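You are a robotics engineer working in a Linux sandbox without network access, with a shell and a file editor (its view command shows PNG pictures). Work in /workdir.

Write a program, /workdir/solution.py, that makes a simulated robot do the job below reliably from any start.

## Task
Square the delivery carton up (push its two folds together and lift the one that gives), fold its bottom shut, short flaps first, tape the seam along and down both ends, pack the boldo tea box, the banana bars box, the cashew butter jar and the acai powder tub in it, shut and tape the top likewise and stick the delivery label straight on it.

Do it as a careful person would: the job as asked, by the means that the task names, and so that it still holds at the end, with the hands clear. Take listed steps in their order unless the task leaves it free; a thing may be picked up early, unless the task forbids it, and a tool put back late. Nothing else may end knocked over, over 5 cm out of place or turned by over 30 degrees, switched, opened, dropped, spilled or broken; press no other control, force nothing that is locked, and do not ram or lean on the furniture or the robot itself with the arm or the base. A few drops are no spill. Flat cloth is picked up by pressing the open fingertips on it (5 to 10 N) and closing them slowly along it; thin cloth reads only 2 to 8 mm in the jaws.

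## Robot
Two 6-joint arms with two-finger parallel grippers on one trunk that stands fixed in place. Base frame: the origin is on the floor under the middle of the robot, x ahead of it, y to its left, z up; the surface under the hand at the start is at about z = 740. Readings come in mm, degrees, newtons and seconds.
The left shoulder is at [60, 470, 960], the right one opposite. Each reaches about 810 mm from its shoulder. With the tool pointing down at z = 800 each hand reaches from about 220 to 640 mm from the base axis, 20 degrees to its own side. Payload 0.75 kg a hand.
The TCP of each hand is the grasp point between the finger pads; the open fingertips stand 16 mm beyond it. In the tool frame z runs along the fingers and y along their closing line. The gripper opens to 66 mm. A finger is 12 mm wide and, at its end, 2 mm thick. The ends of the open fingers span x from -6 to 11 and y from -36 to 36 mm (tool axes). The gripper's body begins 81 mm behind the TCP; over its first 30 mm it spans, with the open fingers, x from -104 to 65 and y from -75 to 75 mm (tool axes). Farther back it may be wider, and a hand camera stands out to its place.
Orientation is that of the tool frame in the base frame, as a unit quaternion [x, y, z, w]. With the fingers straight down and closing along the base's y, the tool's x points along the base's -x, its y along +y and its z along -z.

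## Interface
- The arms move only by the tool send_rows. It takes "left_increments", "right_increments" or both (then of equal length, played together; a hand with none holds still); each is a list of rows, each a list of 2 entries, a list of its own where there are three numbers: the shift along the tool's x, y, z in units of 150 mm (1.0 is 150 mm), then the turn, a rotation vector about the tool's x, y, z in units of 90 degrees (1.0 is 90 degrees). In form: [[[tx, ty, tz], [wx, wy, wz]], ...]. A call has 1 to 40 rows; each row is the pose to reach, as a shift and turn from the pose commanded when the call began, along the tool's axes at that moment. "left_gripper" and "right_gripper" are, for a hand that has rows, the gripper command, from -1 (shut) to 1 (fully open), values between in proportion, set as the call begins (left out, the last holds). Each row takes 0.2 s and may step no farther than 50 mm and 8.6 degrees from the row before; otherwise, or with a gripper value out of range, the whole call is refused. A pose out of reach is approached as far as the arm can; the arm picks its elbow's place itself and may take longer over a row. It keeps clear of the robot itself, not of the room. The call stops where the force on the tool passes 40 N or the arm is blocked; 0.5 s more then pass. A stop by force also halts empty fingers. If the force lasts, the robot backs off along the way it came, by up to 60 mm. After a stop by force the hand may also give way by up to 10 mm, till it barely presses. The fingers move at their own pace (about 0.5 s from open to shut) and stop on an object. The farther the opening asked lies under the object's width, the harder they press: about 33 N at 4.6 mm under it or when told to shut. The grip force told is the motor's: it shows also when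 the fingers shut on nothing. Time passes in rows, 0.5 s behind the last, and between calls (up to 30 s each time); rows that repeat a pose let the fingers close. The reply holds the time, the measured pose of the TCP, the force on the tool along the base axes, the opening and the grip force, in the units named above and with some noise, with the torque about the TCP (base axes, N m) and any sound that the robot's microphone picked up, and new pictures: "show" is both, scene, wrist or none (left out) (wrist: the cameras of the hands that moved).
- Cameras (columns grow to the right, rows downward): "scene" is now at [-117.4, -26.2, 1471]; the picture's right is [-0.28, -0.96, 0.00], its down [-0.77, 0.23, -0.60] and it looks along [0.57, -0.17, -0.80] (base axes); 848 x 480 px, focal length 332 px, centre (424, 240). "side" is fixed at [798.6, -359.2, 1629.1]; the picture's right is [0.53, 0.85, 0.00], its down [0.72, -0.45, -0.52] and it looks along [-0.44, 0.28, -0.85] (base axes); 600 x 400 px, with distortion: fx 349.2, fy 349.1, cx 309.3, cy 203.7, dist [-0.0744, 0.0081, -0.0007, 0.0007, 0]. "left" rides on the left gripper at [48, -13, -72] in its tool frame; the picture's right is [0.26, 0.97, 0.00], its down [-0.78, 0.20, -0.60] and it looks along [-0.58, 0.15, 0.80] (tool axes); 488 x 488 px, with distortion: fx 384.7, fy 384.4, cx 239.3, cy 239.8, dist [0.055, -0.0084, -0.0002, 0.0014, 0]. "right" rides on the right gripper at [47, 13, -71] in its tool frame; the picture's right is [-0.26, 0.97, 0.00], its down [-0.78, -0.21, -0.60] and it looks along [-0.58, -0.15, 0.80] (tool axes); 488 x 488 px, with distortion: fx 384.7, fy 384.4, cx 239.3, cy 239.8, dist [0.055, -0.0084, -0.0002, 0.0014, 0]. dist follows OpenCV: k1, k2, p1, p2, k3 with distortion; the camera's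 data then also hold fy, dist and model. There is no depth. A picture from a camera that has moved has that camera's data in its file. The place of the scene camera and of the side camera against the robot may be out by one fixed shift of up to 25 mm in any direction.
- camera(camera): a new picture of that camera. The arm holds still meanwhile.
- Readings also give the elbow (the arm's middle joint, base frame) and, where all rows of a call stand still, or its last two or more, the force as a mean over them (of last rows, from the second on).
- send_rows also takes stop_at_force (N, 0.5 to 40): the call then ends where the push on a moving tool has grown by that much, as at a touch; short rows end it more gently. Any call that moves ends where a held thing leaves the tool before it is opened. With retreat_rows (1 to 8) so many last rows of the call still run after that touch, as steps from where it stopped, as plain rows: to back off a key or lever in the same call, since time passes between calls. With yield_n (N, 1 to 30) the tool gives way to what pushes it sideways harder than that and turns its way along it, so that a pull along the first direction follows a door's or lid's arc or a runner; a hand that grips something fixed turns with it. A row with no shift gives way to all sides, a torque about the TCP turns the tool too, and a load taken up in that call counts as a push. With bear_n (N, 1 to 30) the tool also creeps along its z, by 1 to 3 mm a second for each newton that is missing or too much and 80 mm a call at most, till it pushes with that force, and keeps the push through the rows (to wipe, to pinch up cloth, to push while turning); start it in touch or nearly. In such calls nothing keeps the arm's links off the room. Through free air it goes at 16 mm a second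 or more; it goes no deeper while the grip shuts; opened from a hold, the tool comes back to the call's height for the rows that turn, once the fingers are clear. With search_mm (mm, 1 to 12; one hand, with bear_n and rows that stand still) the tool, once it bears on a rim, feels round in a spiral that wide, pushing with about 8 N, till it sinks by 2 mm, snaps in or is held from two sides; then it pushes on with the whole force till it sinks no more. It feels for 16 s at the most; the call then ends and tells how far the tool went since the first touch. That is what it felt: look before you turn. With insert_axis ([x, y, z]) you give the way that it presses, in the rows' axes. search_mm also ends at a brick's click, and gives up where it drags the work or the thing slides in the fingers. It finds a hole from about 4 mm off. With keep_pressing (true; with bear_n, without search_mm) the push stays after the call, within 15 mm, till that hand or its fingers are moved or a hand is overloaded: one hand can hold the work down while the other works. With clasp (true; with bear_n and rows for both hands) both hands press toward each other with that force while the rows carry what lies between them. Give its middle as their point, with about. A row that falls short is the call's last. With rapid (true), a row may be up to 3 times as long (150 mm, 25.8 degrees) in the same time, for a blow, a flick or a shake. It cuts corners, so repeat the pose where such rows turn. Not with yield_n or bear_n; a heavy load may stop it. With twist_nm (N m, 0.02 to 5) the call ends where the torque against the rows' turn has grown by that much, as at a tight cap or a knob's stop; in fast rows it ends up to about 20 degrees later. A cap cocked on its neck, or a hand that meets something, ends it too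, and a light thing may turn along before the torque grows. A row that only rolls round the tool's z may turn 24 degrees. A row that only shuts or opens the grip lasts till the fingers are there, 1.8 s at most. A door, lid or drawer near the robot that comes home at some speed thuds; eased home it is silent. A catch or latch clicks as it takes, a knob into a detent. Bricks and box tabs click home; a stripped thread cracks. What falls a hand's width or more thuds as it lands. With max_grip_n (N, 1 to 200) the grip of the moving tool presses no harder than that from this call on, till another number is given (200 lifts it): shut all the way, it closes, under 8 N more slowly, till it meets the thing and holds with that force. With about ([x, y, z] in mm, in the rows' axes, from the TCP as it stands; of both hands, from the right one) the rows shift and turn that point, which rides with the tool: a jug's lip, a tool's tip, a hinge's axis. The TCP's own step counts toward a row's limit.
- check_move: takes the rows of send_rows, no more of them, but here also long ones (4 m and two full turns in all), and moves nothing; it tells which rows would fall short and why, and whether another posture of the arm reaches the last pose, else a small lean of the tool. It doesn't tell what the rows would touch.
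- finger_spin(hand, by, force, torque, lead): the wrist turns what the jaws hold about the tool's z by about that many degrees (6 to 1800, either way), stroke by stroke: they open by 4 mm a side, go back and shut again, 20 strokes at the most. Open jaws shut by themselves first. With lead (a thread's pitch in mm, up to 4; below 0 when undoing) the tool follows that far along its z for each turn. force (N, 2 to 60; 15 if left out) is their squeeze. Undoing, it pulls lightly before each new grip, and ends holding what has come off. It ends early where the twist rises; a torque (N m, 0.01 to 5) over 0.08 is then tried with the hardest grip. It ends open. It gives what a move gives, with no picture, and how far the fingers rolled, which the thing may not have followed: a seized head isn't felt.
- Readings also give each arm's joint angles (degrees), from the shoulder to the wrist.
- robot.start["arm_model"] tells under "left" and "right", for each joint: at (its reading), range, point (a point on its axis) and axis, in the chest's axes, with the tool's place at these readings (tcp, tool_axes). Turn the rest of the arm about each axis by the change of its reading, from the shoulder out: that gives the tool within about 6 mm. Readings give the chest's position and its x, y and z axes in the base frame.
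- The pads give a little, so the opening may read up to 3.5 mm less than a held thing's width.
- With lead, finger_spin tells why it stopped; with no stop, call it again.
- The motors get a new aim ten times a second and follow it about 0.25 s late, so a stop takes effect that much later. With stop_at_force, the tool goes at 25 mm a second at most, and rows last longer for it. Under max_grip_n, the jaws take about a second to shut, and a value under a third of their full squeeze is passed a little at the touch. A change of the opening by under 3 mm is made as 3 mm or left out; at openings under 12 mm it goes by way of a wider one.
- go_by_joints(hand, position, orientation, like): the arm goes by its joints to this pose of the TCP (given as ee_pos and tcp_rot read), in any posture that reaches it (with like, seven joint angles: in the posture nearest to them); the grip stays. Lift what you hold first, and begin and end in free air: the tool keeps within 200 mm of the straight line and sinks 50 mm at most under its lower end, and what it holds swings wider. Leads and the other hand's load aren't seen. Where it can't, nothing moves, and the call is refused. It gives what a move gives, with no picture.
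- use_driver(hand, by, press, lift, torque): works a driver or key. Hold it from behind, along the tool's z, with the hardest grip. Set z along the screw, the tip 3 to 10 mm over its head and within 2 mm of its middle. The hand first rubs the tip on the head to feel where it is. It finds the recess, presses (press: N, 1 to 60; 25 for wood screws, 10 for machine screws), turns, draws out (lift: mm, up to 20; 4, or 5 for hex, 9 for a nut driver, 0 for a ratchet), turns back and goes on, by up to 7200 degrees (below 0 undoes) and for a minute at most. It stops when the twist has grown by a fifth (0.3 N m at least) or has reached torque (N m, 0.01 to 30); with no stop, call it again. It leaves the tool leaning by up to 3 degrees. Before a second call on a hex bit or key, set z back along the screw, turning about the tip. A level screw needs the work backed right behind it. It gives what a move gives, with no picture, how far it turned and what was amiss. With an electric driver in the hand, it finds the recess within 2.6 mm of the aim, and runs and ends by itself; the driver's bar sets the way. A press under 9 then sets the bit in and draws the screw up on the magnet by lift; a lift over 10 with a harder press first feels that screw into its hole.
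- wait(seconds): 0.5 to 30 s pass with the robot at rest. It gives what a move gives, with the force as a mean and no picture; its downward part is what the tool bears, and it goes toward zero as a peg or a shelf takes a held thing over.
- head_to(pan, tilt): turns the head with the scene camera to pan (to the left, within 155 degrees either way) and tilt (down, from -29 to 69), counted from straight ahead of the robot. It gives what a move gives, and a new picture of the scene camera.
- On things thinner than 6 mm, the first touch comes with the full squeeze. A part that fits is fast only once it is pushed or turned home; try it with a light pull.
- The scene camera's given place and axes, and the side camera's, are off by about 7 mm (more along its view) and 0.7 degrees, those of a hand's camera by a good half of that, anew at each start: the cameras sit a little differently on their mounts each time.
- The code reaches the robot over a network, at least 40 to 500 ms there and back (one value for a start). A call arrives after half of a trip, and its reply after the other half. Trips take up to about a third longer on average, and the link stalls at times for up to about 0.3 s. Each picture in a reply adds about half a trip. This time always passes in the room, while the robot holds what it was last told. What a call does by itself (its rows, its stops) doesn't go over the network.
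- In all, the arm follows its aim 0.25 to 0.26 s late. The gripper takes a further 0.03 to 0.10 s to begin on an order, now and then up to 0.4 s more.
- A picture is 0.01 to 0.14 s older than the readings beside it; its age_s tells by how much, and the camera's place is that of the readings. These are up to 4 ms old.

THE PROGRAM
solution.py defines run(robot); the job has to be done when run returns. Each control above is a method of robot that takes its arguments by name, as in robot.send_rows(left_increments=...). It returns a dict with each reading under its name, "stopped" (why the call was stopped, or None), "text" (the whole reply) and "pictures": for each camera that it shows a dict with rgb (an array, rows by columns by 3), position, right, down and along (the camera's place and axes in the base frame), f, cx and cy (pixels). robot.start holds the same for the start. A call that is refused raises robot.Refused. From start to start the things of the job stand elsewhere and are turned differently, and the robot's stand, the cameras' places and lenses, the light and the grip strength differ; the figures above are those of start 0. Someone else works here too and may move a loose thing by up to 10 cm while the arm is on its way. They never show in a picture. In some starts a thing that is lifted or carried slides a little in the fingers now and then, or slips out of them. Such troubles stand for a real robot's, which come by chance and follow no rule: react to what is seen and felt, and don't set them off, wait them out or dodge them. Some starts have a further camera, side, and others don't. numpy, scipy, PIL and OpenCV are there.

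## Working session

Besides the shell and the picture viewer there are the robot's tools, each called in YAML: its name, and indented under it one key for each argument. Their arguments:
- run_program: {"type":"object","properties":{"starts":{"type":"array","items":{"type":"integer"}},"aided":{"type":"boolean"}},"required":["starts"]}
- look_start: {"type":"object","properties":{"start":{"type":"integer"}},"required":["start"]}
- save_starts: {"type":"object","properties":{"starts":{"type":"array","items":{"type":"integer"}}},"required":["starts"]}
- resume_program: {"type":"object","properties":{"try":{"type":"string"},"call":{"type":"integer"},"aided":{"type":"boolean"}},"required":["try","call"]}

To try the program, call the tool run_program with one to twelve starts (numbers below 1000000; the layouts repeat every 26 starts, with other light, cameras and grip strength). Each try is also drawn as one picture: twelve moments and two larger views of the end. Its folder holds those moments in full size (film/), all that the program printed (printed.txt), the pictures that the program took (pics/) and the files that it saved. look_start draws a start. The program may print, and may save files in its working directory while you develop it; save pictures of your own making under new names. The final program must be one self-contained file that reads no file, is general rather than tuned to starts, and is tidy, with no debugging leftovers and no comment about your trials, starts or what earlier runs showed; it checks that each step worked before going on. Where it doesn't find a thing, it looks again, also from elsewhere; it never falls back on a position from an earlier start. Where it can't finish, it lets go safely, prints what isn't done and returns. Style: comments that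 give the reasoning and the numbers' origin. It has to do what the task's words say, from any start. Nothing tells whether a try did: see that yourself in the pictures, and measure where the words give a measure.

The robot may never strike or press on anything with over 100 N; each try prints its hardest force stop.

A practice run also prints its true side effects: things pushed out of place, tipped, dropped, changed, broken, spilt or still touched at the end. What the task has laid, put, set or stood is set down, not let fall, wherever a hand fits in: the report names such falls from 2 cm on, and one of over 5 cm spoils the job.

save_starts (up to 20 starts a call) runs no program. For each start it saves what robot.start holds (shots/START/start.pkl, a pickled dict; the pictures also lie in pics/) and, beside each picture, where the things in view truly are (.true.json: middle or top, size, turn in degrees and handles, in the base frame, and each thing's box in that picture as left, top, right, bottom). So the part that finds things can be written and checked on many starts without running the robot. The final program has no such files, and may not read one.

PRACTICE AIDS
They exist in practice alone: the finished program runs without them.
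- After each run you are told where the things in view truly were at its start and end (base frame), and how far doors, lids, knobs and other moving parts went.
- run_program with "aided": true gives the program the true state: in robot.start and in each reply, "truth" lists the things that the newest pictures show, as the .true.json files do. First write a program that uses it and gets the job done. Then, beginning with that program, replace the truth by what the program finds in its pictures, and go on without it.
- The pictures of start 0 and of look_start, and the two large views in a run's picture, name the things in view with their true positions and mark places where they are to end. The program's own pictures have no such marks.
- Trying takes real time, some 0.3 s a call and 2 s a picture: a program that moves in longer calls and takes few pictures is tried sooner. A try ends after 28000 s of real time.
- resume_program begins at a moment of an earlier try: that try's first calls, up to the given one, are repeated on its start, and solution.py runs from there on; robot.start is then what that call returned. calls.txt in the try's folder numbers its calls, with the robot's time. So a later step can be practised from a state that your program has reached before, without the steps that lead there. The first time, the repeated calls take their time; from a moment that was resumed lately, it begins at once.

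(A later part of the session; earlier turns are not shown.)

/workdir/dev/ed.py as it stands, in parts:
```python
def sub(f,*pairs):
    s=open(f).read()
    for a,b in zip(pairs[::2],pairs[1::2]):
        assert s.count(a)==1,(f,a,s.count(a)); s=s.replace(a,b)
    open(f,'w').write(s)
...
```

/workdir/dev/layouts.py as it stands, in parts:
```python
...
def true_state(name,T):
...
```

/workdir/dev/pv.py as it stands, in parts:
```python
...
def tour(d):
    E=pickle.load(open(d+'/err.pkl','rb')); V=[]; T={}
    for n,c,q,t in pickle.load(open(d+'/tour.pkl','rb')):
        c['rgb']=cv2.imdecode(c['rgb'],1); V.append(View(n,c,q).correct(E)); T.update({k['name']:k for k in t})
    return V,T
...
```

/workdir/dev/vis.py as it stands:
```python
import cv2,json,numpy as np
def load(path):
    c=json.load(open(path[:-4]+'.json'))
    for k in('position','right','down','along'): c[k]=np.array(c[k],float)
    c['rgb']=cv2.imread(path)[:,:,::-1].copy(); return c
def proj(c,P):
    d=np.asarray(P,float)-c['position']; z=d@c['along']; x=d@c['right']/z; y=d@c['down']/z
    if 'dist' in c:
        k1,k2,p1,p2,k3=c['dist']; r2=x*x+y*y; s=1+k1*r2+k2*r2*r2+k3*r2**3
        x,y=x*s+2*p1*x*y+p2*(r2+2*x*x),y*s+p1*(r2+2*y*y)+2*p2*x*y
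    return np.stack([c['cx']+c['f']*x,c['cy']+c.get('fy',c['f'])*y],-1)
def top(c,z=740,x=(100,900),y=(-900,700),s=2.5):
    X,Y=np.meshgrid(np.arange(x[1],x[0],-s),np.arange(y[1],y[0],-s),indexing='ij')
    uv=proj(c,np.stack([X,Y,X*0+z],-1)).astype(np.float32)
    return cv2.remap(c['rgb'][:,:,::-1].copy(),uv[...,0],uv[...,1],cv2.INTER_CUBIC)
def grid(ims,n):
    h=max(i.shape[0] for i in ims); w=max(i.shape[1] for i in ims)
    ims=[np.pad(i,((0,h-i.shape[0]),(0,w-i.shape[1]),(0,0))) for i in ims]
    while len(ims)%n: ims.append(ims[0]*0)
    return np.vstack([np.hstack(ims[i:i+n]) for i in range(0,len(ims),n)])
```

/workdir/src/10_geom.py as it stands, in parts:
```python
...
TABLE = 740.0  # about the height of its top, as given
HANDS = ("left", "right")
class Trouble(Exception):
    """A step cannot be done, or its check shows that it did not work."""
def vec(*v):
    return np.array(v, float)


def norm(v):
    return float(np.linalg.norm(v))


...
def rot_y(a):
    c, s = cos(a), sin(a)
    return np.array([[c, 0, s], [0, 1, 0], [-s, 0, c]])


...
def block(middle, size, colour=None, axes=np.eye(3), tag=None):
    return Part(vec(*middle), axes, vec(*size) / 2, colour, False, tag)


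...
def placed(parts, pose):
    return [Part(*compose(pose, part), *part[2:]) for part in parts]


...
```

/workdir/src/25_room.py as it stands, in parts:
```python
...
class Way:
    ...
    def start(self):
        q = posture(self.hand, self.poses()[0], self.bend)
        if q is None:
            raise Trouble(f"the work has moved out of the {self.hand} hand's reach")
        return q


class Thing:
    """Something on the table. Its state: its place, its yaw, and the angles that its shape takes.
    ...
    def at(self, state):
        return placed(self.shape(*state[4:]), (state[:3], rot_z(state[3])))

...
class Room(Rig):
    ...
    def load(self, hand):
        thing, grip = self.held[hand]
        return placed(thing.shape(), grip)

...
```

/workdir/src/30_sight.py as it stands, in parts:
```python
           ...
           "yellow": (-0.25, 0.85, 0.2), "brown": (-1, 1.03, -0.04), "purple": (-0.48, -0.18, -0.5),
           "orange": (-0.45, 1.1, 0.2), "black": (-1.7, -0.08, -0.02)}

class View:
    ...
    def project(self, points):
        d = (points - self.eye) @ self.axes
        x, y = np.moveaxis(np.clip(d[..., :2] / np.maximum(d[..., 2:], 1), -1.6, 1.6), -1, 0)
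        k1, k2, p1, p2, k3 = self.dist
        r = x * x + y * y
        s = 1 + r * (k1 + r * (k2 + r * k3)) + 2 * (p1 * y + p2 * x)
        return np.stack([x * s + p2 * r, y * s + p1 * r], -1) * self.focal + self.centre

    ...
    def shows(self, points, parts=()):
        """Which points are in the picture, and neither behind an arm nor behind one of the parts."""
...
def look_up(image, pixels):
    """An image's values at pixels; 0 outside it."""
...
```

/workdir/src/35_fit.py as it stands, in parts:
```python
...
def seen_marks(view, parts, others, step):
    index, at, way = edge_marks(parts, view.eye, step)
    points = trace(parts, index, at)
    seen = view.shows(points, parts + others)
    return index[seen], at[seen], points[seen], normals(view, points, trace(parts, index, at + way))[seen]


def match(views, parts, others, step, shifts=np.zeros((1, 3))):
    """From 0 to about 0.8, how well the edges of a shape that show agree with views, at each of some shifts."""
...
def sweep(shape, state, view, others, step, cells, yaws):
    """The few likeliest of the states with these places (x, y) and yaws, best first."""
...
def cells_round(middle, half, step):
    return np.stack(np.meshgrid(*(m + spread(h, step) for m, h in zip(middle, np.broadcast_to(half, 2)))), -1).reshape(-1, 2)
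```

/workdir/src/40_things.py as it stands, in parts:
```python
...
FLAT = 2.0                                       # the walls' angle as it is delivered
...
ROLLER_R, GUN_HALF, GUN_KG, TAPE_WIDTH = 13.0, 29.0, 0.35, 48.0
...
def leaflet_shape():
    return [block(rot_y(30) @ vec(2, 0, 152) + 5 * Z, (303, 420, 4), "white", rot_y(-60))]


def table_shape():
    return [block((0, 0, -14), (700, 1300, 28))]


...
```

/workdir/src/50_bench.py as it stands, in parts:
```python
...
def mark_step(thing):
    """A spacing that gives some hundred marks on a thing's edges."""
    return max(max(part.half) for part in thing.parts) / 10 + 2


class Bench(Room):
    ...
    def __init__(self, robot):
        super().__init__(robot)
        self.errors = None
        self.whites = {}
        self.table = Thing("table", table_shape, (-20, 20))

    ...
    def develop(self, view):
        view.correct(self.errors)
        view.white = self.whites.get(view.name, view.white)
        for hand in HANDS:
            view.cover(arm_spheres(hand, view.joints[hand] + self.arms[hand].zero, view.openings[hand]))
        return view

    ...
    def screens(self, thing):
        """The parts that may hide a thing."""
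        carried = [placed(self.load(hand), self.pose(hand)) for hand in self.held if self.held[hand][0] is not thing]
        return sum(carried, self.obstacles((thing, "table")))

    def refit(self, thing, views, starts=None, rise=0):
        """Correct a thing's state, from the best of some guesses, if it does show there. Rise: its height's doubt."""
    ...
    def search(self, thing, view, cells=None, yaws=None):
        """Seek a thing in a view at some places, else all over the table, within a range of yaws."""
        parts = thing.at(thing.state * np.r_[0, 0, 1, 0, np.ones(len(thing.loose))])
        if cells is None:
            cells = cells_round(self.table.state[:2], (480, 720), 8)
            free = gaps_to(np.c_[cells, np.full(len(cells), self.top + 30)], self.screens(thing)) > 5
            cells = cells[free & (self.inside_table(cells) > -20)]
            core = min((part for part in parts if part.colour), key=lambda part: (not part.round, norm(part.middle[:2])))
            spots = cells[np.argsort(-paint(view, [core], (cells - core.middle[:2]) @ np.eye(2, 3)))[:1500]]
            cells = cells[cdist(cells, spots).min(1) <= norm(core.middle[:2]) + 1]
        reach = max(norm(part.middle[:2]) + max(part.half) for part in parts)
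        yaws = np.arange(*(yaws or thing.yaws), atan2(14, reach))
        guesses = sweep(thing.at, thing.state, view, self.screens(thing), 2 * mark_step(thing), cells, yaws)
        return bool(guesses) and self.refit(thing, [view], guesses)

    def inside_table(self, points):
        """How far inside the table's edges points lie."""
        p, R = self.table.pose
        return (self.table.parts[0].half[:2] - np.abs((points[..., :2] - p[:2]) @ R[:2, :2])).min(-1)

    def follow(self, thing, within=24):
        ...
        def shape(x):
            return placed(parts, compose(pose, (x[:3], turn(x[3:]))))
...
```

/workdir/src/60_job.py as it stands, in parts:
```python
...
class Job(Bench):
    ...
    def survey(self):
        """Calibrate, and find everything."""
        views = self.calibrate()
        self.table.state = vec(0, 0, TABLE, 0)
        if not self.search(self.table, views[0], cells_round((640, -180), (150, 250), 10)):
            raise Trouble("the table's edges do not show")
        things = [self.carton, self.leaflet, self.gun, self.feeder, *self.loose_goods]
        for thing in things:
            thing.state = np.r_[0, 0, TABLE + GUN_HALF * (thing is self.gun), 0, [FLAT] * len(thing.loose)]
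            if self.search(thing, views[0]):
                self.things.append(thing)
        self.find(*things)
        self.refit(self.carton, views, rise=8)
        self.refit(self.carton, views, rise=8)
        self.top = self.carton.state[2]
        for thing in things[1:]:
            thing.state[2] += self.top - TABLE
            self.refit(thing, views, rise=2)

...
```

```bash
cd /workdir && ls dev data old old/dev && cat old/mk.sh && cat old/dev/dbg.py && cat old/dry.py && cat pr.sh sh.py dev/pv.py dev/layouts.py dev/ed.py
```

```text
data:
cal0.pkl
cal0.pkl.ba
cal0.pkl.tr
gun.pkl
gun0.pkl
hand.pkl
layout0.pkl
layout1.pkl
layout10.pkl
layout11.pkl
layout12.pkl
layout13.pkl
layout14.pkl
layout15.pkl
layout16.pkl
layout17.pkl
layout2.pkl
layout3.pkl
layout4.pkl
layout5.pkl
layout6.pkl
layout7.pkl
layout8.pkl
layout9.pkl

dev:
ed.py
feas.py
lay.py
layouts.py
pv.py
stiff.py
vis.py

old:
dev
dry.py
mk.sh
src_v1

old/dev:
ba.py
base.py
c1.py
c2.py
c3.py
c4.py
c5.py
c6.py
clasp.py
dbg.py
e1.py
e10.py
e11.py
e12.py
e13.py
e14.py
e15.py
e16.py
e17.py
e18.py
e19.py
e2.py
e20.py
e21.py
e22.py
e23.py
e24.py
e25.py
e26.py
e27.py
e28.py
e29.py
e3.py
e30.py
e31.py
e32.py
e33.py
e34.py
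e35.py
e36.py
e4.py
e5.py
e6.py
e7.py
e8.py
e9.py
f2.py
f3.py
fit.py
fit2.py
fit3.py
fl.py
gunplan.py
hand.py
kin.py
lb.py
lib0.py
pk.py
pk0.py
sfm.py
sq.py
t2.py
tail.py
tp.py
#!/bin/sh
# mk.sh "experiment.py ..." [checkpoint.pkl]
cd /workdir; cat src/*.py dev/dbg.py $1 dev/tail.py > solution.py
if [ -n "$2" ]; then python3 -c "
import base64,zlib,pickletools,re
b=open('$2','rb').read(); open('solution.py','a').write('\nRESUME=%r\n'%base64.b64encode(zlib.compress(b)))"; grep "checkpoint $(basename $2 .pkl | cut -c4-) " $(dirname $2)/log.txt; fi
python3 -m py_compile solution.py


# ================= development only
import os,pickle,signal,sys,threading,time,base64,zlib,traceback
np.set_printoptions(precision=1, suppress=True, linewidth=170)
def watchdog(seconds):
    def bite():
        threading.Event().wait(seconds); log('WATCHDOG'); os._exit(3)
    threading.Thread(target=bite,daemon=True).start(); signal.alarm(int(seconds)+30)
T0=time.time()
def log(*a):
    with open('log.txt','a') as f: print(*a,file=f)
TRUTH={}
def tsum(r,tag=''):
    T={t['name'].replace('delivery carton','C').strip():t for t in r.get('truth') or []}
    s='  TRUE '+str(tag)+' '
    if 'C inside' in T: s+='in%s y%s '%(T['C inside']['top'],T['C inside']['yaw'])
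    if 'C' in T: s+='C%s y%s tilt%s '%(T['C']['centre'],T['C']['yaw'],T['C']['tilt'])
    for w in('left','right'):
        if 'C %s wall'%w in T: s+='W=%d '%(T['C %s wall'%w]['now']); break
    for e in('bottom','top'):
        s+=e[0].upper()+':'+','.join(w[0]+(str(int(T['C %s %s flap'%(w,e)]['now'])) if 'C %s %s flap'%(w,e) in T else '?') for w in('left','right','front','back'))+' '
    log(s.replace('.0','')); return T
CALLS=[0]; RIG=[]; DRY=globals().get('DRY',False)
_call=Rig.call
def call(self,name,**a):
    r=_call(self,name,**a); CALLS[0]+=1
    odd=[l for l in r['text'].split('\n') if l and not l.startswith(('left_','right_','time_s','chest','head pan','taken','left joints allow','right joints allow'))]
    if odd or r['stopped']: log('  !',CALLS[0],name,odd,r['stopped'])
    for t in r.get('truth') or []: TRUTH[t['name']]=t
    if not DRY and 'time_s' in r:
        with open('joints.pkl','ab') as f: pickle.dump({h:dict(vars(self.arms[h]),read=self.read_pose(h),rq=self.read_joints(h),F=r[h+'_ft_force'],M=r[h+'_moment'],moved=h+'_increments' in a,call=CALLS[0]) for h in HANDS},f)
    return r
Rig.call=call
def I(v): return str(np.round(v).astype(int).tolist()).replace(' ','')
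def rep(rig,*hands,tag=''):
    for h in hands:
        p,R=rig.pose(h)
        log(' ',tag,h[0].upper(),'#%d t%.0f'%(CALLS[0],rig.now['time_s']),'miss',I(rig.miss(h)),'F',I(rig.now[h+'_ft_force']),'o',rig.opening(h))
def save(name,rig,**more):
    pickle.dump(dict(calls=CALLS[0],arms={h:a.__dict__ for h,a in rig.arms.items()},more=more,truth=TRUTH,boxes=rig.boxes),open('ck_%s.pkl'%name,'wb')); log('== checkpoint',name,'call',CALLS[0],'t',rig.now['time_s'],'real',round(time.time()-T0))
def begin(robot,limit=900):
    watchdog(limit); rig=Room(robot); more={}; RIG[:]=[rig]
    for t in robot.start.get('truth') or []: TRUTH[t['name']]=t
    if 'RESUME' in globals():
        d=pickle.loads(zlib.decompress(base64.b64decode(RESUME))); CALLS[0]=d['calls']; more=d['more']; TRUTH.update(d['truth']); rig.boxes=d.get('boxes',rig.boxes)
        for h in HANDS: rig.arms[h].__dict__.update(d['arms'][h])
        for h in HANDS:
            if not DRY and np.abs(rig.joints(h)-rig.arms[h].q).max()>6: log('RESYNC',h); rig.arms[h].q=None; rig.swing(h,rig.joints(h)+vec(0,-2,0,0,0,0))
    else:
        rig.arms['left'].zero=vec(0.45,0.07,0.29,-1.91,0.44,-0.3); rig.arms['right'].zero=vec(-0.29,0.12,0,1.63,0.19,-0.5)
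        for h in HANDS: rig.swing(h,rig.joints(h)+vec(0,-2,-2,0,4,0))
    return rig,more
def tips(rig,tag,C=np.zeros(3),e=X):
    o=[]; n=np.cross(Z,e)
    for h in HANDS:
        p,R=rig.pose(h); t=p+R[:,2]*TIP-C; o+=[h[0],vec(t@e,t@n,t[2]),vec(*rig.now[h+'_ft_force']).round()]
    log(tag,CALLS[0],*o)
CAM={'left':(vec(48,-13,-72),vec(-.58,.15,.80)),'right':(vec(47,13,-71),vec(-.58,-.15,.80))}
def view(rig,hand,eye,target):
    c,a=CAM[hand]; d=unit(target-eye); Rs=[turn(d*roll)@tool(d,Y+.01*X)@tool(a,Y).T for roll in range(0,360,10)]
    rig.travel(**{hand:rig.choose(hand,[[(eye-R@c,R)] for R in Rs])},show='wrist'); return shot(rig,hand)
def shot(rig,hand,r=None):
    c=dict((r or rig.now)['pictures'][hand]); (p,R),(p0,R0)=rig.pose(hand),rig.read_pose(hand); M=R@R0.T
    c['position']=p+M@(vec(*c['position'])-p0)
    for k in('right','down','along'): c[k]=M@vec(*c[k])
    return c
def gunpose(roller,T,h,off=vec(185.5,-31.5,0)):
    u=-(T*cos(h)+Z*sin(h)); a=np.cross(Z,T); w=np.cross(a,u)
    return roller-u*off[0]-w*off[1]-a*off[2],np.column_stack([u,w,a])@GUN_TO_TOOL
def gtrue(rig,tag=''):
    t=[t for t in rig.now.get('truth') or [] if 'gun' in t['name']]; p,R=rig.pose('right')
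    log('  GUN',tag,[(R.T@(vec(*t['centre'])-p),R.T@(vec(*t['handles'][0])-p)) for t in t],[t for t in rig.now.get('truth') or [] if 'tape' in t['name'] and 'gun' not in t['name']])
def true_room(rig):
    for n,t in TRUTH.items():
        if 'size' in t and 'centre' in t and 'carton' not in n and 'gun' not in n: rig.boxes[n]=[(vec(*t['centre']),rot_z(t['yaw']),vec(*t['size'])/2)]
_choose=Room.choose
def choose(self,hand,ways,opening=None,skip=(),least=3.0):
    ways=list(ways); g=self.gauge(hand,opening,skip)
    try: w=_choose(self,hand,ways,opening,skip,least)
    except Trouble:
        if QUIET[0]: raise
        W=[Way(w,posture(hand,w[0],b)) for w in ways for b in(1,-1) if all(posture(hand,p,b) is not None for p in w)]
        J=[self.judge(hand,w,g)[0] for w in W]; log('  gaps',hand,len(W),'of',len(ways),np.round(sorted(J)[-8:]))
        if J and max(J)>-1e9: why(self,hand,W[int(np.argmax(J))],opening,skip)
        else: log(['x' if posture(hand,p) is None else posture(hand,p).round() for p in ways[0]])
        raise
    if DRY: log('  chose',hand,[i for i,v in enumerate(ways) if v[0] is w[0] and v[-1] is w[-1]],'of',len(ways),'gap %.0f'%self.judge(hand,w,g)[0],w.start.round())
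    return w
Room.choose=choose; QUIET=[False]
def goto(rig,hand,*poses,**k): return rig.travel(**{hand:rig.choose(hand,[[p] for p in poses],least=-5)},**k)
def why(rig,hand,w,opening=None,skip=()):
    names=[n for n in list(rig.boxes)+list(HANDS) if n not in skip and n!=hand]; rig.boxes['_']=[(vec(0,0,-1e4),np.eye(3),vec(1,1,1))]
    for n in names:
        g=rig.gauge(hand,opening,[m for m in list(rig.boxes)+list(HANDS) if m not in(n,'_')]); v=vec(*[g(posture(hand,p,w.start[4])) for p in w])
        if v.min()<10: log('   ',n,v.round())
    del rig.boxes['_']
GUN0=(vec(471,-591,769)+rot_z(13)@vec(-45,-18,0),rot_z(13))

def true_front():
    """middle of the front wall's inner face, and axes (toward its right end, inward, toward the bottom)"""
    T=TRUTH; b,t=T['delivery carton front bottom flap'],T['delivery carton front top flap']
    e=-unit(b['axis']); C=vec(*b['pivot'])+np.cross(Z,e)*50.5; C[2]=740
    return C,unit(e*[1,1,0])
#!/usr/bin/env python3
"""dry.py [start]: runs solution.py on an ideal fake robot (no physics) to catch planning errors"""
import sys,os,pickle,json,glob,numpy as np
s=int(sys.argv[1]) if len(sys.argv)>1 else 0
G={'__name__':'sol','DRY':True}; exec(compile(open('/workdir/solution.py').read(),'solution.py','exec'),G)
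os.makedirs('/tmp/dry',exist_ok=True); os.chdir('/tmp/dry'); open('log.txt','w').close()
class Fake:
    class Refused(Exception): pass
    def __init__(self):
        self.start=pickle.load(open(f'/workdir/shots/{s}/start.pkl','rb'))
        self.start['truth']=[t for f in glob.glob(f'/workdir/shots/{s}/pics/*.true.json') for t in json.load(open(f))['things']]; self.t=0
    def __getattr__(self,name):
        def f(**a):
            r=dict(self.start,truth=[],text='',stopped=None); rig=G['RIG'][0]
            self.t+=.8+.2*len(a.get('left_increments') or a.get('right_increments') or [])+a.get('seconds',0)
            for h in G['HANDS']:
                if h+'_gripper' in a: self.start[h+'_opening']=r[h+'_opening']=33*(a[h+'_gripper']+1)
                if rig.arms[h].q is None: continue
                q=rig.arms[h].q-rig.arms[h].zero; p,R=G['forward'](h,q)
                r[h+'_ee_pos']=p; r[h+'_tcp_rot']=G['Rotation'].from_matrix(R).as_quat(); r[h+'_joint angles']=np.insert(q,2,0)
            r['time_s']=self.t; return r
        return f
for n in('rep','tips','tsum','gtrue'): G[n]=lambda *a,**k:None
G['run'](Fake()); print(open('log.txt').read())
#!/bin/sh
cat $(ls -d /workdir/runs/* | sort -V | tail -1)/log.txt
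#!/usr/bin/env python3
"""sh.py pattern [cols] [scale] [crop x0,y0,x1,y1] : montage of the last run's pictures -> v/a.png"""
import sys,glob,os,cv2,numpy as np
sys.path.insert(0,'/workdir/dev'); from vis import grid
run=os.environ.get('RUN') or sorted(glob.glob('/workdir/runs/*'),key=lambda d:int(os.path.basename(d).split('_')[0]))[-1]
fs=[]
for p in sys.argv[1].split(','): fs+=sorted(glob.glob(f'{run}/pics/{p}.png'))
n=int(sys.argv[2]) if len(sys.argv)>2 else 4; k=float(sys.argv[3]) if len(sys.argv)>3 else 1
ims=[]
for f in fs:
    a=cv2.imread(f)
    if len(sys.argv)>4 and ('scene' in f or 'side' in f): x0,y0,x1,y1=map(int,sys.argv[4].split(',')); a=a[y0:y1,x0:x1]
    if 'left' in f or 'right' in f: a=a[::-1,::-1]
    a=cv2.resize(a,None,fx=k,fy=k,interpolation=cv2.INTER_CUBIC if k>1 else cv2.INTER_AREA)
    cv2.putText(a,os.path.basename(f)[:-4],(4,14),0,.5,(255,0,255),1); ims.append(a)
cv2.imwrite('/workdir/v/a.png',grid(ims,min(n,len(ims)))); print(run,len(ims))
import glob,pickle,time,sys,json,os
for f in sorted(glob.glob('/workdir/src/*.py')): exec(compile(open(f).read(),f,'exec'))
np.set_printoptions(precision=1,suppress=True,linewidth=170)
from vis import grid
def tour(d):
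    E=pickle.load(open(d+'/err.pkl','rb')); V=[]; T={}
    for n,c,q,t in pickle.load(open(d+'/tour.pkl','rb')):
        c['rgb']=cv2.imdecode(c['rgb'],1); V.append(View(n,c,q).correct(E)); T.update({k['name']:k for k in t})
    return V,T
def crop(v,P,size=300,marks=(),pad=12):
    uv=v.project(np.array(P)); c=(uv.min(0)+uv.max(0))/2; k=size/(np.ptp(uv,axis=0).max()+pad*2); M=np.array([[k,0,size/2-k*c[0]],[0,k,size/2-k*c[1]]])
    a=cv2.warpAffine(np.ascontiguousarray(v.rgb[:,:,::-1]),M,(size,size),flags=cv2.INTER_CUBIC)
    for p in uv: cv2.circle(a,tuple(np.int32((M@[*p,1])*16)),14,(255,0,255),-1,cv2.LINE_AA,4)
    return a
"""perception on the 26 start pictures -> data/layouts.pkl for dry runs"""
from pv import *
import pv
NAMES={'carton':'delivery carton','tape gun':'green tape gun'}
def true_state(name,T):
    t=T.get(NAMES.get(name,name))
    if name=='label feeder' and not t and 'delivery label' in T:
        t=T['delivery label']; return vec(*(vec(*t['centre'])+rot_z(t['yaw']+90)@X*25)[:2],740,t['yaw']+90)
    if not t: return None
    c,y=vec(*t['centre']),t['yaw']
    if name=='tape gun': return vec(*(c+rot_z(y)@vec(-45,-18,0)),y)
    if name=='label feeder': y+=90
    if name=='leaflet': y+=90; c=c-rot_z(y)@X*97
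    return vec(c[0],c[1],740,y,*[2]*(name=='carton'))
if __name__=='__main__':
  out={}
  for s in map(int,sys.argv[1:]):
    class F: start=pickle.load(open(f'/workdir/shots/{s}/start.pkl','rb'))
    T={t['name']:t for f in glob.glob(f'/workdir/shots/{s}/pics/*.true.json') for t in json.load(open(f))['things']}
    j=Job(F); j.errors={n:np.zeros(12) for n in DOUBT}; t0=time.time()
    v=j.develop(View('scene',F.start['pictures']['scene'],{h:j.read_joints(h) for h in HANDS},{h:66 for h in HANDS}))
    a=cells_round((520,-130),(150,550),10)@np.eye(2,3)+740*Z; t=look_up(v.tones,v.project(a))[v.shows(a)]; v.white=np.median(t[t[:,0]>=np.median(t[:,0])],0)
    j.table.state=vec(0,0,740,0); ok=j.search(j.table,v,cells_round((640,-180),(150,250),10)); m=lambda t:match([v],t.parts,j.screens(t),mark_step(t))[0]
    line='%d table %.2f '%(s,m(j.table)); things=[j.carton,j.leaflet,j.gun,j.feeder,*j.loose_goods]; D=[]
    for t in things: t.state=np.r_[0,0,740+29*(t is j.gun),0,[2]*len(t.loose)]
    found=[t for t in things if j.search(t,v)]
    d=np.median([(true_state(t.name,T)-t.state)[:2] for t in found if true_state(t.name,T) is not None],0); L={'table':j.table.state+np.r_[d,0,0]}
    for t in things:
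        g=true_state(t.name,T); line+='| %s '%t.name[:4]+('%.2f'%m(t) if t in found else 'LOST'); t.state[:2]+=d
        if g is not None and t in found:
            e=norm((g-t.state)[:2]); y=0 if getattr(t,'round',0) else wrap(g[3]-t.state[3],np.ptp(t.yaws) if isinstance(t,Good) else 360)
            if e>8 or abs(y)>4: line+=' OFF %.0f %.0f'%(e,y)
        L[t.name]=g if g is not None else t.state if t in found else None
    print(line,'%.0fs'%(time.time()-t0),flush=True); pickle.dump(L,open(f'/workdir/data/layout{s}.pkl','wb'))
def sub(f,*pairs):
    s=open(f).read()
    for a,b in zip(pairs[::2],pairs[1::2]):
        assert s.count(a)==1,(f,a,s.count(a)); s=s.replace(a,b)
    open(f,'w').write(s)
def cut(f,a,b,new):
    """replace from the first a up to (not including) the next b; b None = to the end"""
    s=open(f).read(); i=s.index(a); j=len(s) if b is None else s.index(b,i+1)
    open(f,'w').write(s[:i]+new+s[j:])
```

```bash
cd /workdir/dev && cat > /tmp/t1.py <<'E'
from pv import *
from layouts import true_state
ims=[]
for s in (0,9,12,14,17,22):
    d=f'/workdir/runs/073_start{s}'; V,T=tour(d)
    class F: start=pickle.load(open(f'/workdir/shots/{s}/start.pkl','rb'))
    j=Job(F); j.errors=pickle.load(open(d+'/err.pkl','rb'))
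    S=[v for v in V if v.name=='scene']; v=S[0]; v.openings={h:66 for h in HANDS}; j.develop(v)
    a=cells_round((520,-130),(150,550),10)@np.eye(2,3)+740*Z; t=look_up(v.tones,v.project(a))[v.shows(a)]; v.white=np.median(t[t[:,0]>=np.median(t[:,0])],0)
    L=j.leaflet; L.state=true_state('leaflet',T); j.refit(L,[v]); p,R=L.pose
    u,w=np.meshgrid(np.arange(210,-210,-1.),np.arange(303,0,-1.))
    P=(np.stack([0*u,u,w],-1)@rot_y(30).T+5*Z)@R.T+p; px=np.float32(v.project(P))
    ims.append(cv2.remap(v.rgb[:,:,::-1].copy(),px,None,cv2.INTER_CUBIC)); tn=cv2.remap(v.tones,px,None,cv2.INTER_LINEAR)-v.white
    np.set_printoptions(precision=2)
    print(s,len(S),L.state,'%.2f'%match([v],L.parts,[],mark_step(L))[0],np.median(tn[(abs(u+100)<40)&(abs(w-61)<10)],0),np.median(tn[(abs(u)<180)&(abs(w-110)<6)],0),np.median(tn.reshape(-1,3),0))
cv2.imwrite('/workdir/v/a.png',grid(ims,3))
E
rm -f ../v/a.png; PYTHONPATH=. python3 /tmp/t1.py
```

```text
Traceback (most recent call last):
  File "/tmp/t1.py", line 1, in <module>
    from pv import *
  File "/workdir/dev/pv.py", line 2, in <module>
    for f in sorted(glob.glob('/workdir/src/*.py')): exec(compile(open(f).read(),f,'exec'))
                                                     ~~~~^^^^^^^^^^^^^^^^^^^^^^^^^^^^^^^^^^
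  File "/workdir/src/10_geom.py", line 6, in <module>
    import cv2
ModuleNotFoundError: No module named 'cv2'
```

View /workdir/v/a.png

```text
The path /workdir/v/a.png does not exist. Please provide a valid path.
```

```bash
cd /workdir/dev && echo $PYTHONPATH; cp /tmp/t1.py t1.py; python3 t1.py
```

```text
0 2 [ 634.64 -259.47  740.      3.64] 0.42 [-0.63  0.7   0.04] [ 0.01 -0.   -0.  ] [ 0.01 -0.01 -0.  ]
9 2 [ 725.72 -148.28  740.     -5.45] 0.48 [-0.71  0.74  0.03] [ 0.04  0.   -0.01] [ 0.02 -0.   -0.01]
12 2 [ 658.52 -262.48  740.     -0.83] 0.53 [-0.57  0.7   0.04] [ 0.09 -0.   -0.01] [ 0.08 -0.01 -0.02]Traceback (most recent call last):
  File "/workdir/dev/t1.py", line 10, in <module>
    L=j.leaflet; L.state=true_state('leaflet',T); j.refit(L,[v]); p,R=L.pose
                                                  ~~~~~~~^^^^^^^
  File "/workdir/src/50_bench.py", line 74, in refit
    others, step = self.screens(thing), mark_step(thing)
                                        ~~~~~~~~~^^^^^^^
  File "/workdir/src/50_bench.py", line 7, in mark_step
    return max(max(part.half) for part in thing.parts) / 10 + 2
                                          ^^^^^^^^^^^
  File "/workdir/src/25_room.py", line 89, in parts
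    return self.at(self.state)
           ~~~~~~~^^^^^^^^^^^^
  File "/workdir/src/25_room.py", line 85, in at
    return placed(self.shape(*state[4:]), (state[:3], rot_z(state[3])))
                              ~~~~~^^^^
TypeError: 'NoneType' object is not subscriptable
```

View /workdir/v/a.png

```text
The path /workdir/v/a.png does not exist. Please provide a valid path.
```

```bash
cd /workdir/dev && cat > t1.py <<'E'
from pv import *
ims=[]
for s in (0,9,12,14,17,22):
    d=f'/workdir/runs/073_start{s}'; V,T=tour(d); print(s,[n for n in T if 'carton' not in n])
    ims.append([v for v in V if v.name=='scene'][0].rgb[40:400,100:760,::-1])
cv2.imwrite('/workdir/v/a.png',grid(ims,2))
E
python3 t1.py
```

```text
0 ['boldo tea box', 'banana bars box', 'cashew butter jar', 'acai powder tub', 'delivery label', 'label feeder', 'green tape gun', 'leaflet']
9 ['boldo tea box', 'banana bars box', 'cashew butter jar', 'acai powder tub', 'delivery label', 'label feeder', 'green tape gun', 'leaflet']
12 ['boldo tea box', 'banana bars box', 'cashew butter jar', 'acai powder tub', 'delivery label', 'label feeder', 'green tape gun', 'leaflet']
14 ['boldo tea box', 'banana bars box', 'cashew butter jar', 'acai powder tub', 'delivery label', 'label feeder', 'green tape gun']
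17 ['boldo tea box', 'banana bars box', 'cashew butter jar', 'acai powder tub', 'delivery label', 'label feeder', 'green tape gun', 'leaflet']
22 ['boldo tea box', 'banana bars box', 'cashew butter jar', 'acai powder tub', 'delivery label', 'label feeder', 'leaflet', 'green tape gun']
```

View /workdir/v/a.png

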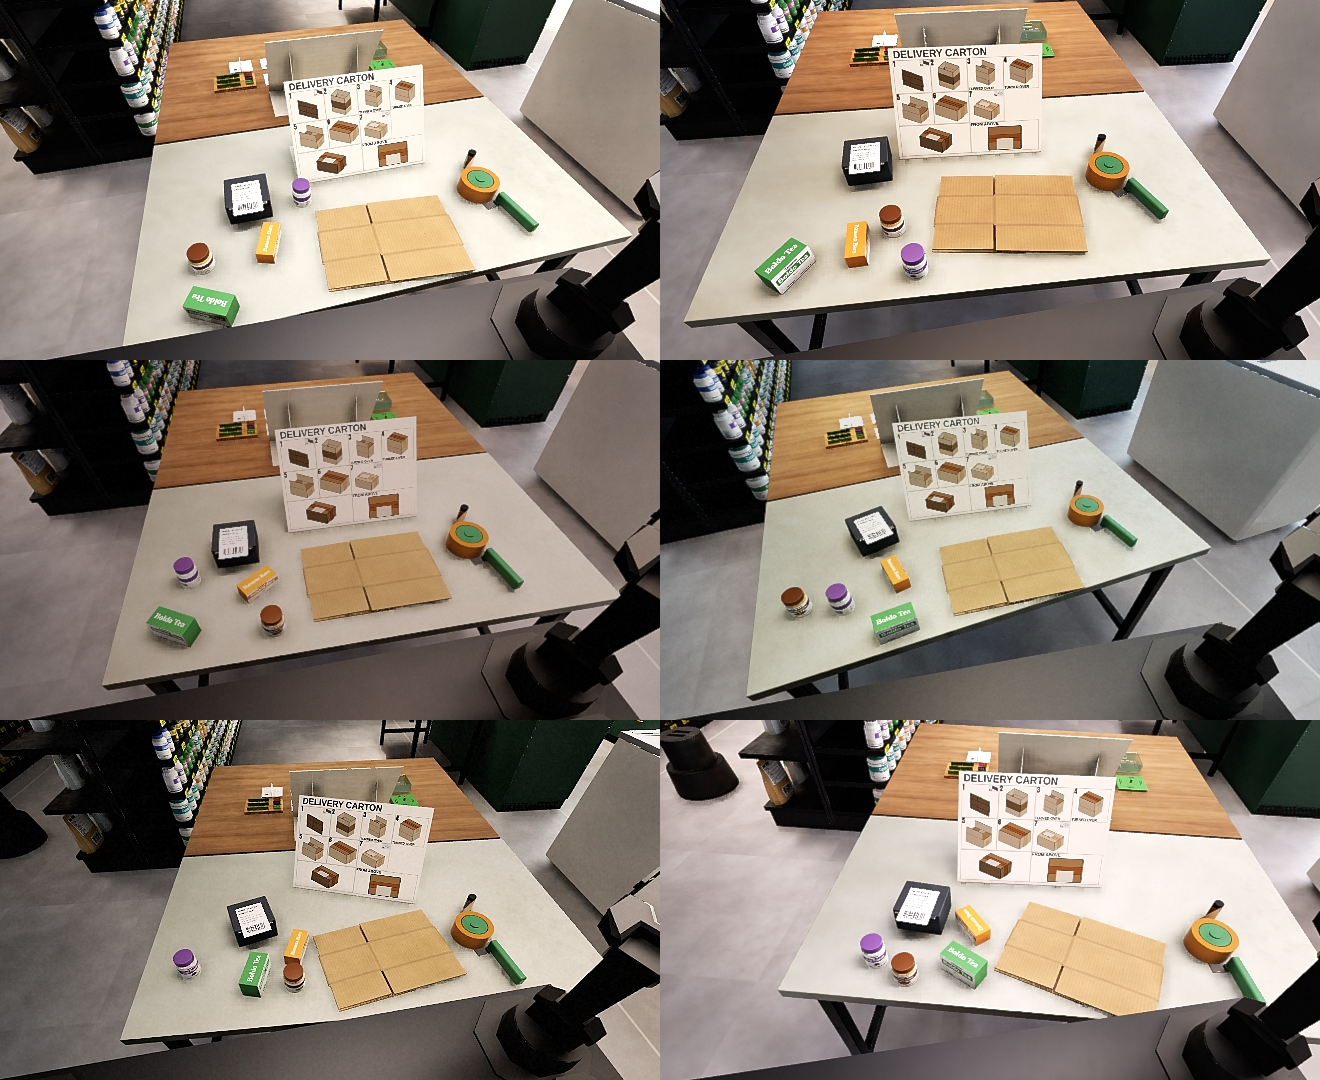

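```bash
cd /workdir/dev && python3 - <<'E'
from ed import *
sub('../src/40_things.py','''    return [block(rot_y(30) @ vec(2, 0, 152) + 5 * Z, (303, 420, 4), "white", rot_y(-60))]''',
'''    """A board that leans back by 30 degrees, known by its largest drawing."""
    return placed([block((152, 0, -2), (303, 420, 4), "white"), block((61, -100, 0), (34, 99, 0.2), "print")],
                  (5 * Z, rot_y(-60)))''')
sub('../src/30_sight.py','"black": (-1.7, -0.08, -0.02)}','"black": (-1.7, -0.08, -0.02), "print": (-0.63, 0.71, 0.04)}')
sub('../src/50_bench.py','''core = min((part for part in parts if part.colour), key=lambda part: (not part.round, norm(part.middle[:2])))''',
'''core = min((part for part in parts if part.colour not in (None, "white")),
                       key=lambda part: (not part.round, norm(part.middle[:2])))''')
sub('../src/60_job.py','thing.state = np.r_[0, 0, TABLE + GUN_HALF * (thing is self.gun), 0, [FLAT] * len(thing.loose)]','thing.state = vec(0, 0, TABLE + GUN_HALF * (thing is self.gun), 0, *[FLAT] * len(thing.loose))')
sub('layouts.py','t.state=np.r_[0,0,740+29*(t is j.gun),0,[2]*len(t.loose)]','t.state=vec(0,0,740+29*(t is j.gun),0,*[2]*len(t.loose))',
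'found=[t for t in things if j.search(t,v)]','''found=j.things
    for t in things+things:
        if t not in found and j.search(t,v): found.append(t)''',
"    a=cells_round","""    if os.environ.get('TOUR'):
        d=f'/workdir/runs/073_start{s}'; V,T=tour(d); j.errors=pickle.load(open(d+'/err.pkl','rb')); v=[v for v in V if v.name=='scene'][0]; v.openings={h:66 for h in HANDS}; j.develop(v)
    a=cells_round""")
E
TOUR=1 python3 layouts.py 0 9 12 14 17 22
```

```text
0 table 0.44 | cart 0.59| leaf 0.52| tape 0.74| labe 0.57| bold 0.67| bana 0.67| cash 0.51 OFF 9 0| acai 0.57 9s
9 table 0.34 | cart 0.61| leaf 0.56| tape 0.74| labe 0.52| bold 0.64| bana 0.62| cash 0.59| acai 0.62 9s
12 table -0.05 | cart 0.34 OFF 87 -3| leaf LOST| tape LOST| labe LOST| bold 0.52| bana LOST| cash 0.62| acai LOST 11s
14 table 0.53 | cart 0.54| leaf 0.51| tape 0.70| labe 0.56| bold 0.66| bana 0.70| cash 0.54| acai 0.55 10s
17 table -0.03 | cart 0.31 OFF 10 -5| leaf LOST| tape 0.73 OFF 11 -0| labe LOST| bold 0.54 OFF 4 -5| bana LOST| cash 0.59| acai LOST 7s
22 table 0.40 | cart 0.54| leaf 0.50| tape 0.76| labe 0.48| bold 0.59| bana 0.55| cash 0.61| acai 0.56 8s
```

```bash
cd /workdir/dev && cat >> pv.py <<'E'
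def overlay(v,partsets,k=1,box=None,others=()):
    a=cv2.resize(np.ascontiguousarray(v.rgb[:,:,::-1]),None,fx=k,fy=k,interpolation=cv2.INTER_CUBIC); allp=[]
    for parts,c in zip(partsets,[(255,0,255),(0,200,0),(255,128,0),(0,0,255)]*9):
        P=seen_marks(v,parts,list(others),max(3,max(max(p.half) for p in parts)/25))[2]
        if len(P): allp.append(v.project(P))
        for p in v.project(P): cv2.circle(a,tuple(np.int32(((p+.5)*k-.5)*16)),10,c,-1,cv2.LINE_AA,4)
    if box:
        P=np.vstack(allp) if allp else np.array([[0,0],v.rgb.shape[1::-1]]); c=(P.min(0)+P.max(0))/2*k; s=box/(np.ptp(P,axis=0).max()*k*1.25+20)
        a=cv2.warpAffine(a,np.array([[s,0,box/2-s*c[0]],[0,s,box/2-s*c[1]]]),(box,box),flags=cv2.INTER_AREA)
    return a
E
cat > t1.py <<'E'
from pv import *
ims=[]
for s in (9,12,17):
    d=f'/workdir/runs/073_start{s}'; V,T=tour(d)
    class F: start=pickle.load(open(f'/workdir/shots/{s}/start.pkl','rb'))
    j=Job(F); j.errors=pickle.load(open(d+'/err.pkl','rb'))
    S=[v for v in V if v.name=='scene']; v=S[0]; v.openings={h:66 for h in HANDS}; j.develop(v)
    t=j.table; t.state=vec(0,0,740,0); o=j.screens(t)
    G=sweep(t.at,t.state,v,o,2*mark_step(t),cells_round((640,-180),(150,250),10),np.arange(-20,20,1.2))
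    G=[fit(t.at,g,vec(6,6,0,4),[v],o,mark_step(t)) for g in G]
    print(s,[(g.round(),'%.2f'%match([v],t.at(g),o,mark_step(t))[0]) for g in G]); ims.append(overlay(v,[t.at(g) for g in G[:2]],others=o))
cv2.imwrite('/workdir/v/a.png',grid(ims,2))
E
rm ../v/a.png; python3 t1.py
```

```text
9 [(array([ 665., -164.,  740.,   -4.]), '0.29'), (array([664.,  44., 740.,  -4.]), '0.27'), (array([ 652., -235.,  740.,   -4.]), '0.20'), (array([ 773., -155.,  740.,  -18.]), '0.12')]
12 [(array([ 635., -244.,  740.,   -1.]), '0.25'), (array([ 665., -255.,  740.,    3.]), '0.17'), (array([ 685., -226.,  740.,   -5.]), '0.16'), (array([ 633., -175.,  740.,   -1.]), '0.12')]
17 [(array([ 604., -258.,  740.,   -4.]), '0.29'), (array([ 635., -274.,  740.,    1.]), '0.17'), (array([ 614., -107.,  740.,   -4.]), '0.13'), (array([ 663., -295.,  740.,    4.]), '0.04')]
```

View /workdir/v/a.png

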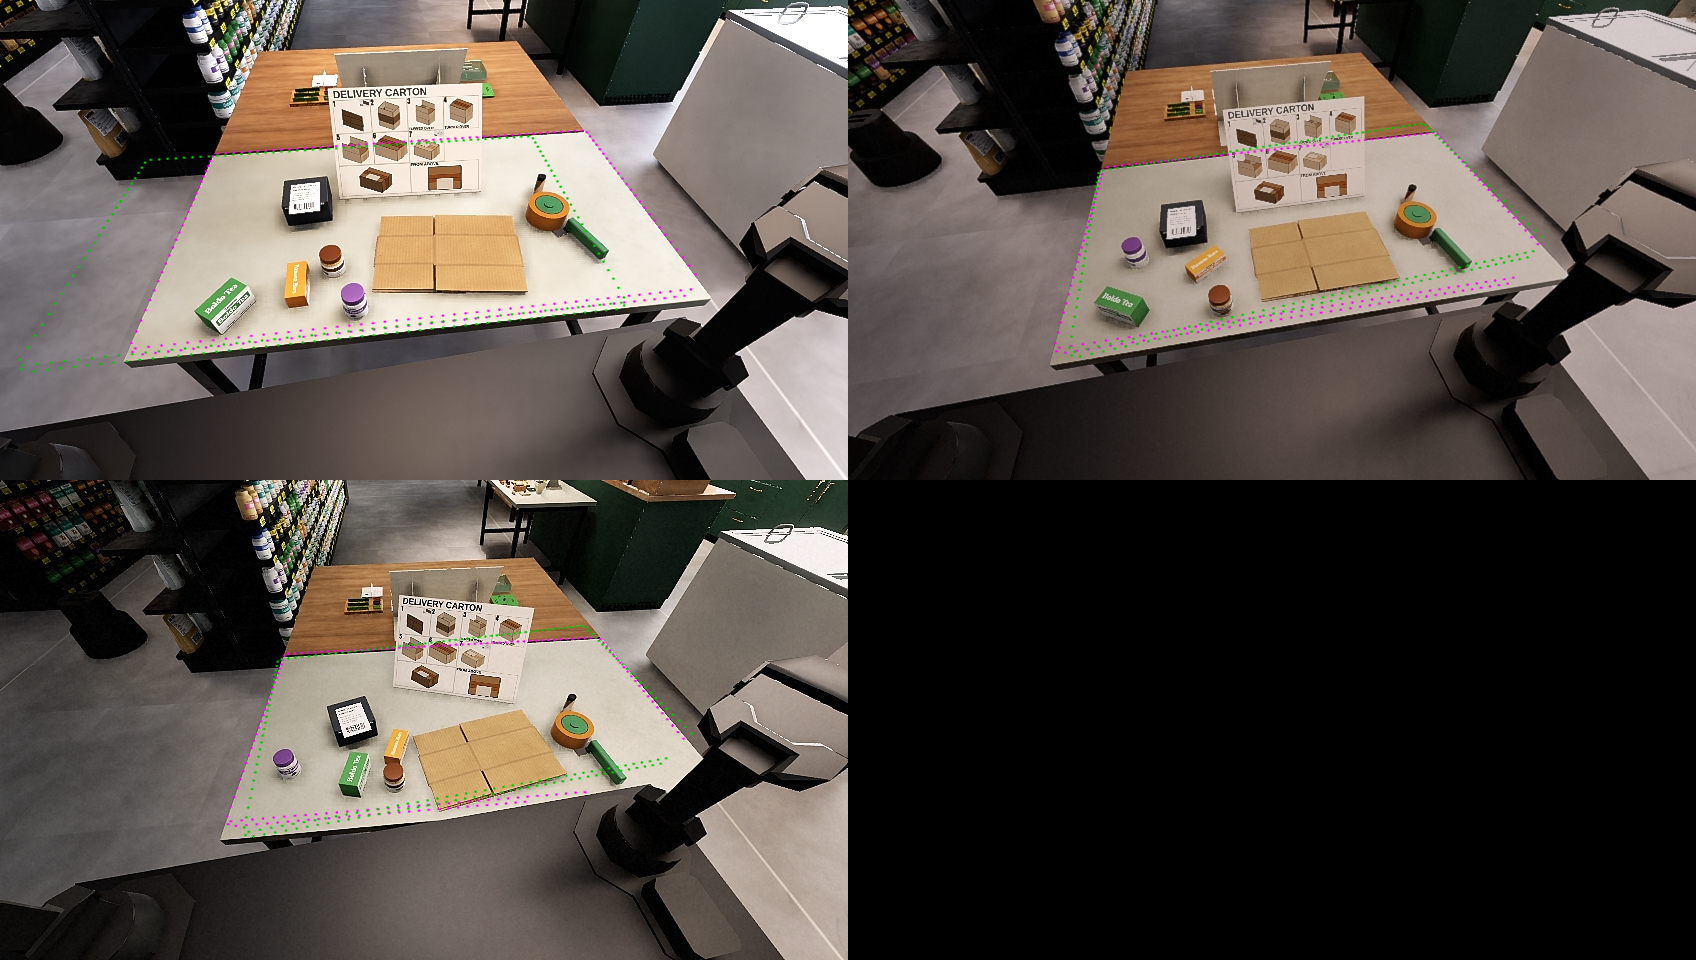

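```bash
cd /workdir/dev && python3 - <<'E'
from ed import *
sub('../src/40_things.py','''def table_shape():
    return [block((0, 0, -14), (700, 1300, 28))]''','''def table_shape(depth):
    """From the middle of its far edge."""
    return [block((-depth / 2, 0, -14), (depth, 1300, 28))]''')
sub('../src/50_bench.py','Thing("table", table_shape, (-20, 20))','Thing("table", table_shape, (-20, 20), (6,))',
'''    def inside_table(self, points):
        """How far inside the table's edges points lie."""
        p, R = self.table.pose
        return (self.table.parts[0].half[:2] - np.abs((points[..., :2] - p[:2]) @ R[:2, :2])).min(-1)
''','''    def scan(self, thing, views, index, values):
        """Set one of a thing's measures to that of some values at which it matches best."""
        others, step = self.screens(thing), mark_step(thing)
        thing.state = max((np.r_[thing.state[:index], value, thing.state[index + 1:]] for value in values),
                          key=lambda state: match(views, thing.at(state), others, step)[0])

    def find_table(self, view):
        table = self.table
        for guess in sweep(table.at, vec(0, 0, TABLE, 0, 700), view, self.screens(table), 100,
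                           cells_round((1000, -180), (160, 250), 10), np.arange(*table.yaws, 1.0)):
            table.state = guess
            self.scan(table, [view], 4, range(600, 860, 3))
            if self.refit(table, [view]):
                return
        raise Trouble("the table's edges do not show")

    def inside_table(self, points):
        """How far inside the table's edges points lie."""
        top, = self.table.parts
        return (top.half[:2] - np.abs((points[..., :2] - top.middle[:2]) @ top.axes[:2, :2])).min(-1)
''','cells_round(self.table.state[:2], (480, 720), 8)','cells_round(self.table.parts[0].middle[:2], (480, 720), 8)')
sub('../src/60_job.py','''        self.table.state = vec(0, 0, TABLE, 0)
        if not self.search(self.table, views[0], cells_round((640, -180), (150, 250), 10)):
            raise Trouble("the table's edges do not show")
''','''        self.find_table(views[0])
''')
sub('layouts.py','j.table.state=vec(0,0,740,0); ok=j.search(j.table,v,cells_round((640,-180),(150,250),10)); m=','''try: j.find_table(v)
    except Trouble: print('TABLE LOST')
    m=''',"np.r_[d,0,0]","np.r_[d,0,0,0]","line='%d table %.2f '%(s,m(j.table))","line='%d table %.2f d%.0f '%(s,m(j.table),j.table.state[4])")
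E
(python3 layouts.py 1 2 3 4 5 6 7 8 10 11 > /tmp/a.txt &  python3 layouts.py 13 15 16 18 19 20 21 23 24 25 > /tmp/b.txt; wait); TOUR=1 python3 layouts.py 0 9 12 14 17 22; cat /tmp/a.txt /tmp/b.txt
```

```text
0 table 0.59 d720 | cart 0.59| leaf 0.51| tape 0.71| labe 0.57| bold 0.68| bana 0.66| cash 0.61| acai 0.55 9s
9 table 0.64 d720 | cart 0.62| leaf 0.58| tape 0.74| labe 0.52| bold 0.64| bana 0.63| cash 0.59| acai 0.63 9s
12 table 0.58 d732 | cart 0.55| leaf 0.51| tape 0.71| labe 0.50| bold 0.46| bana 0.46| cash 0.61| acai 0.55 9s
14 table 0.61 d717 | cart 0.54| leaf 0.52| tape 0.70| labe 0.56| bold 0.67| bana 0.70| cash 0.54| acai 0.55 9s
17 table 0.49 d734 | cart 0.61| leaf 0.54| tape 0.73| labe 0.51| bold 0.58 OFF 6 -5| bana 0.61| cash 0.55| acai 0.55 OFF 8 0 9s
22 table 0.41 d700 | cart 0.54| leaf 0.51| tape 0.76| labe 0.44| bold 0.59| bana 0.58| cash 0.62| acai 0.56 8s
1 table 0.31 d772 | cart 0.54 OFF 9 1| leaf 0.37 OFF 561 0| tape LOST| labe LOST| bold 0.70| bana 0.42 OFF 8 9| cash 0.58| acai LOST 13s
2 table 0.53 d745 | cart 0.55| leaf 0.34| tape 0.42| labe 0.50 OFF 10 2| bold 0.58| bana 0.54| cash 0.58| acai 0.55 9s
3 table 0.44 d618 | cart 0.59| leaf 0.50| tape 0.71| labe 0.32 OFF 6 6| bold 0.63| bana 0.67| cash 0.48| acai 0.49 8s
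4 table 0.38 d657 | cart 0.53| leaf 0.32| tape 0.75| labe 0.38 OFF 165 -149| bold 0.64| bana 0.73| cash 0.57| acai 0.60 9s
5 table 0.50 d732 | cart 0.58| leaf 0.31| tape 0.71| labe 0.34 OFF 58 -176| bold 0.57| bana 0.65| cash 0.57| acai 0.56 9s
6 table 0.31 d631 | cart 0.57| leaf 0.48| tape 0.75| labe 0.45 OFF 48 180| bold 0.69| bana 0.66| cash 0.59| acai 0.60 9s
7 table 0.53 d725 | cart 0.52| leaf 0.43| tape 0.69| labe 0.30 OFF 50 178| bold 0.36 OFF 11 19| bana 0.50| cash 0.58| acai 0.58 7s
8 table 0.61 d712 | cart 0.60| leaf 0.46| tape 0.70| labe 0.50| bold 0.55 OFF 3 6| bana 0.63| cash 0.56| acai 0.57 8s
10 table 0.54 d699 | cart 0.48| leaf LOST| tape 0.70| labe 0.36 OFF 400 7| bold 0.65| bana 0.42| cash 0.62| acai 0.43 11s
11 table 0.57 d716 | cart 0.49 OFF 21 0| leaf 0.38| tape 0.71| labe 0.50 OFF 59 -12| bold 0.47 OFF 629 43| bana 0.32 OFF 460 75| cash 0.54 OFF 28 0| acai 0.57 OFF 21 0 9s
13 table 0.52 d724 | cart 0.63| leaf 0.52| tape 0.75| labe LOST| bold 0.61| bana 0.52| cash 0.46| acai 0.60 9s
15 table 0.56 d663 | cart 0.57| leaf 0.51| tape 0.71| labe 0.31 OFF 14 -67| bold 0.69| bana 0.36 OFF 10 -9| cash 0.57| acai 0.57 9s
16 table 0.53 d741 | cart 0.60| leaf 0.40| tape 0.79| labe 0.54| bold 0.68| bana 0.69| cash 0.59| acai 0.57 9s
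18 table 0.40 d718 | cart 0.61| leaf 0.50| tape 0.75| labe 0.33 OFF 174 -174| bold 0.39 OFF 421 -78| bana 0.70| cash 0.56| acai 0.55 8s
19 table 0.52 d700 | cart 0.57| leaf 0.31| tape 0.73| labe 0.40 OFF 1043 60| bold 0.61| bana 0.54| cash 0.56| acai 0.58 9s
20 table 0.31 d704 | cart 0.48| leaf LOST| tape 0.47| labe 0.53 OFF 14 -1| bold 0.66| bana 0.43 OFF 11 12| cash 0.58| acai 0.58 11s
21 table 0.37 d672 | cart 0.60| leaf 0.50| tape 0.71| labe 0.52 OFF 9 -0| bold 0.68| bana 0.62| cash 0.59| acai 0.53 10s
23 table 0.38 d698 | cart 0.59| leaf 0.50| tape 0.76| labe 0.31 OFF 55 132| bold 0.65| bana 0.54| cash 0.61| acai LOST 10s
24 table 0.39 d702 | cart 0.57| leaf LOST| tape 0.75| labe 0.59 OFF 10 1| bold 0.66| bana 0.54| cash LOST| acai LOST 11s
25 table 0.44 d723 | cart 0.53| leaf 0.32| tape 0.73| labe 0.56| bold 0.65| bana 0.57| cash 0.60| acai 0.37 OFF 323 0 9s
```

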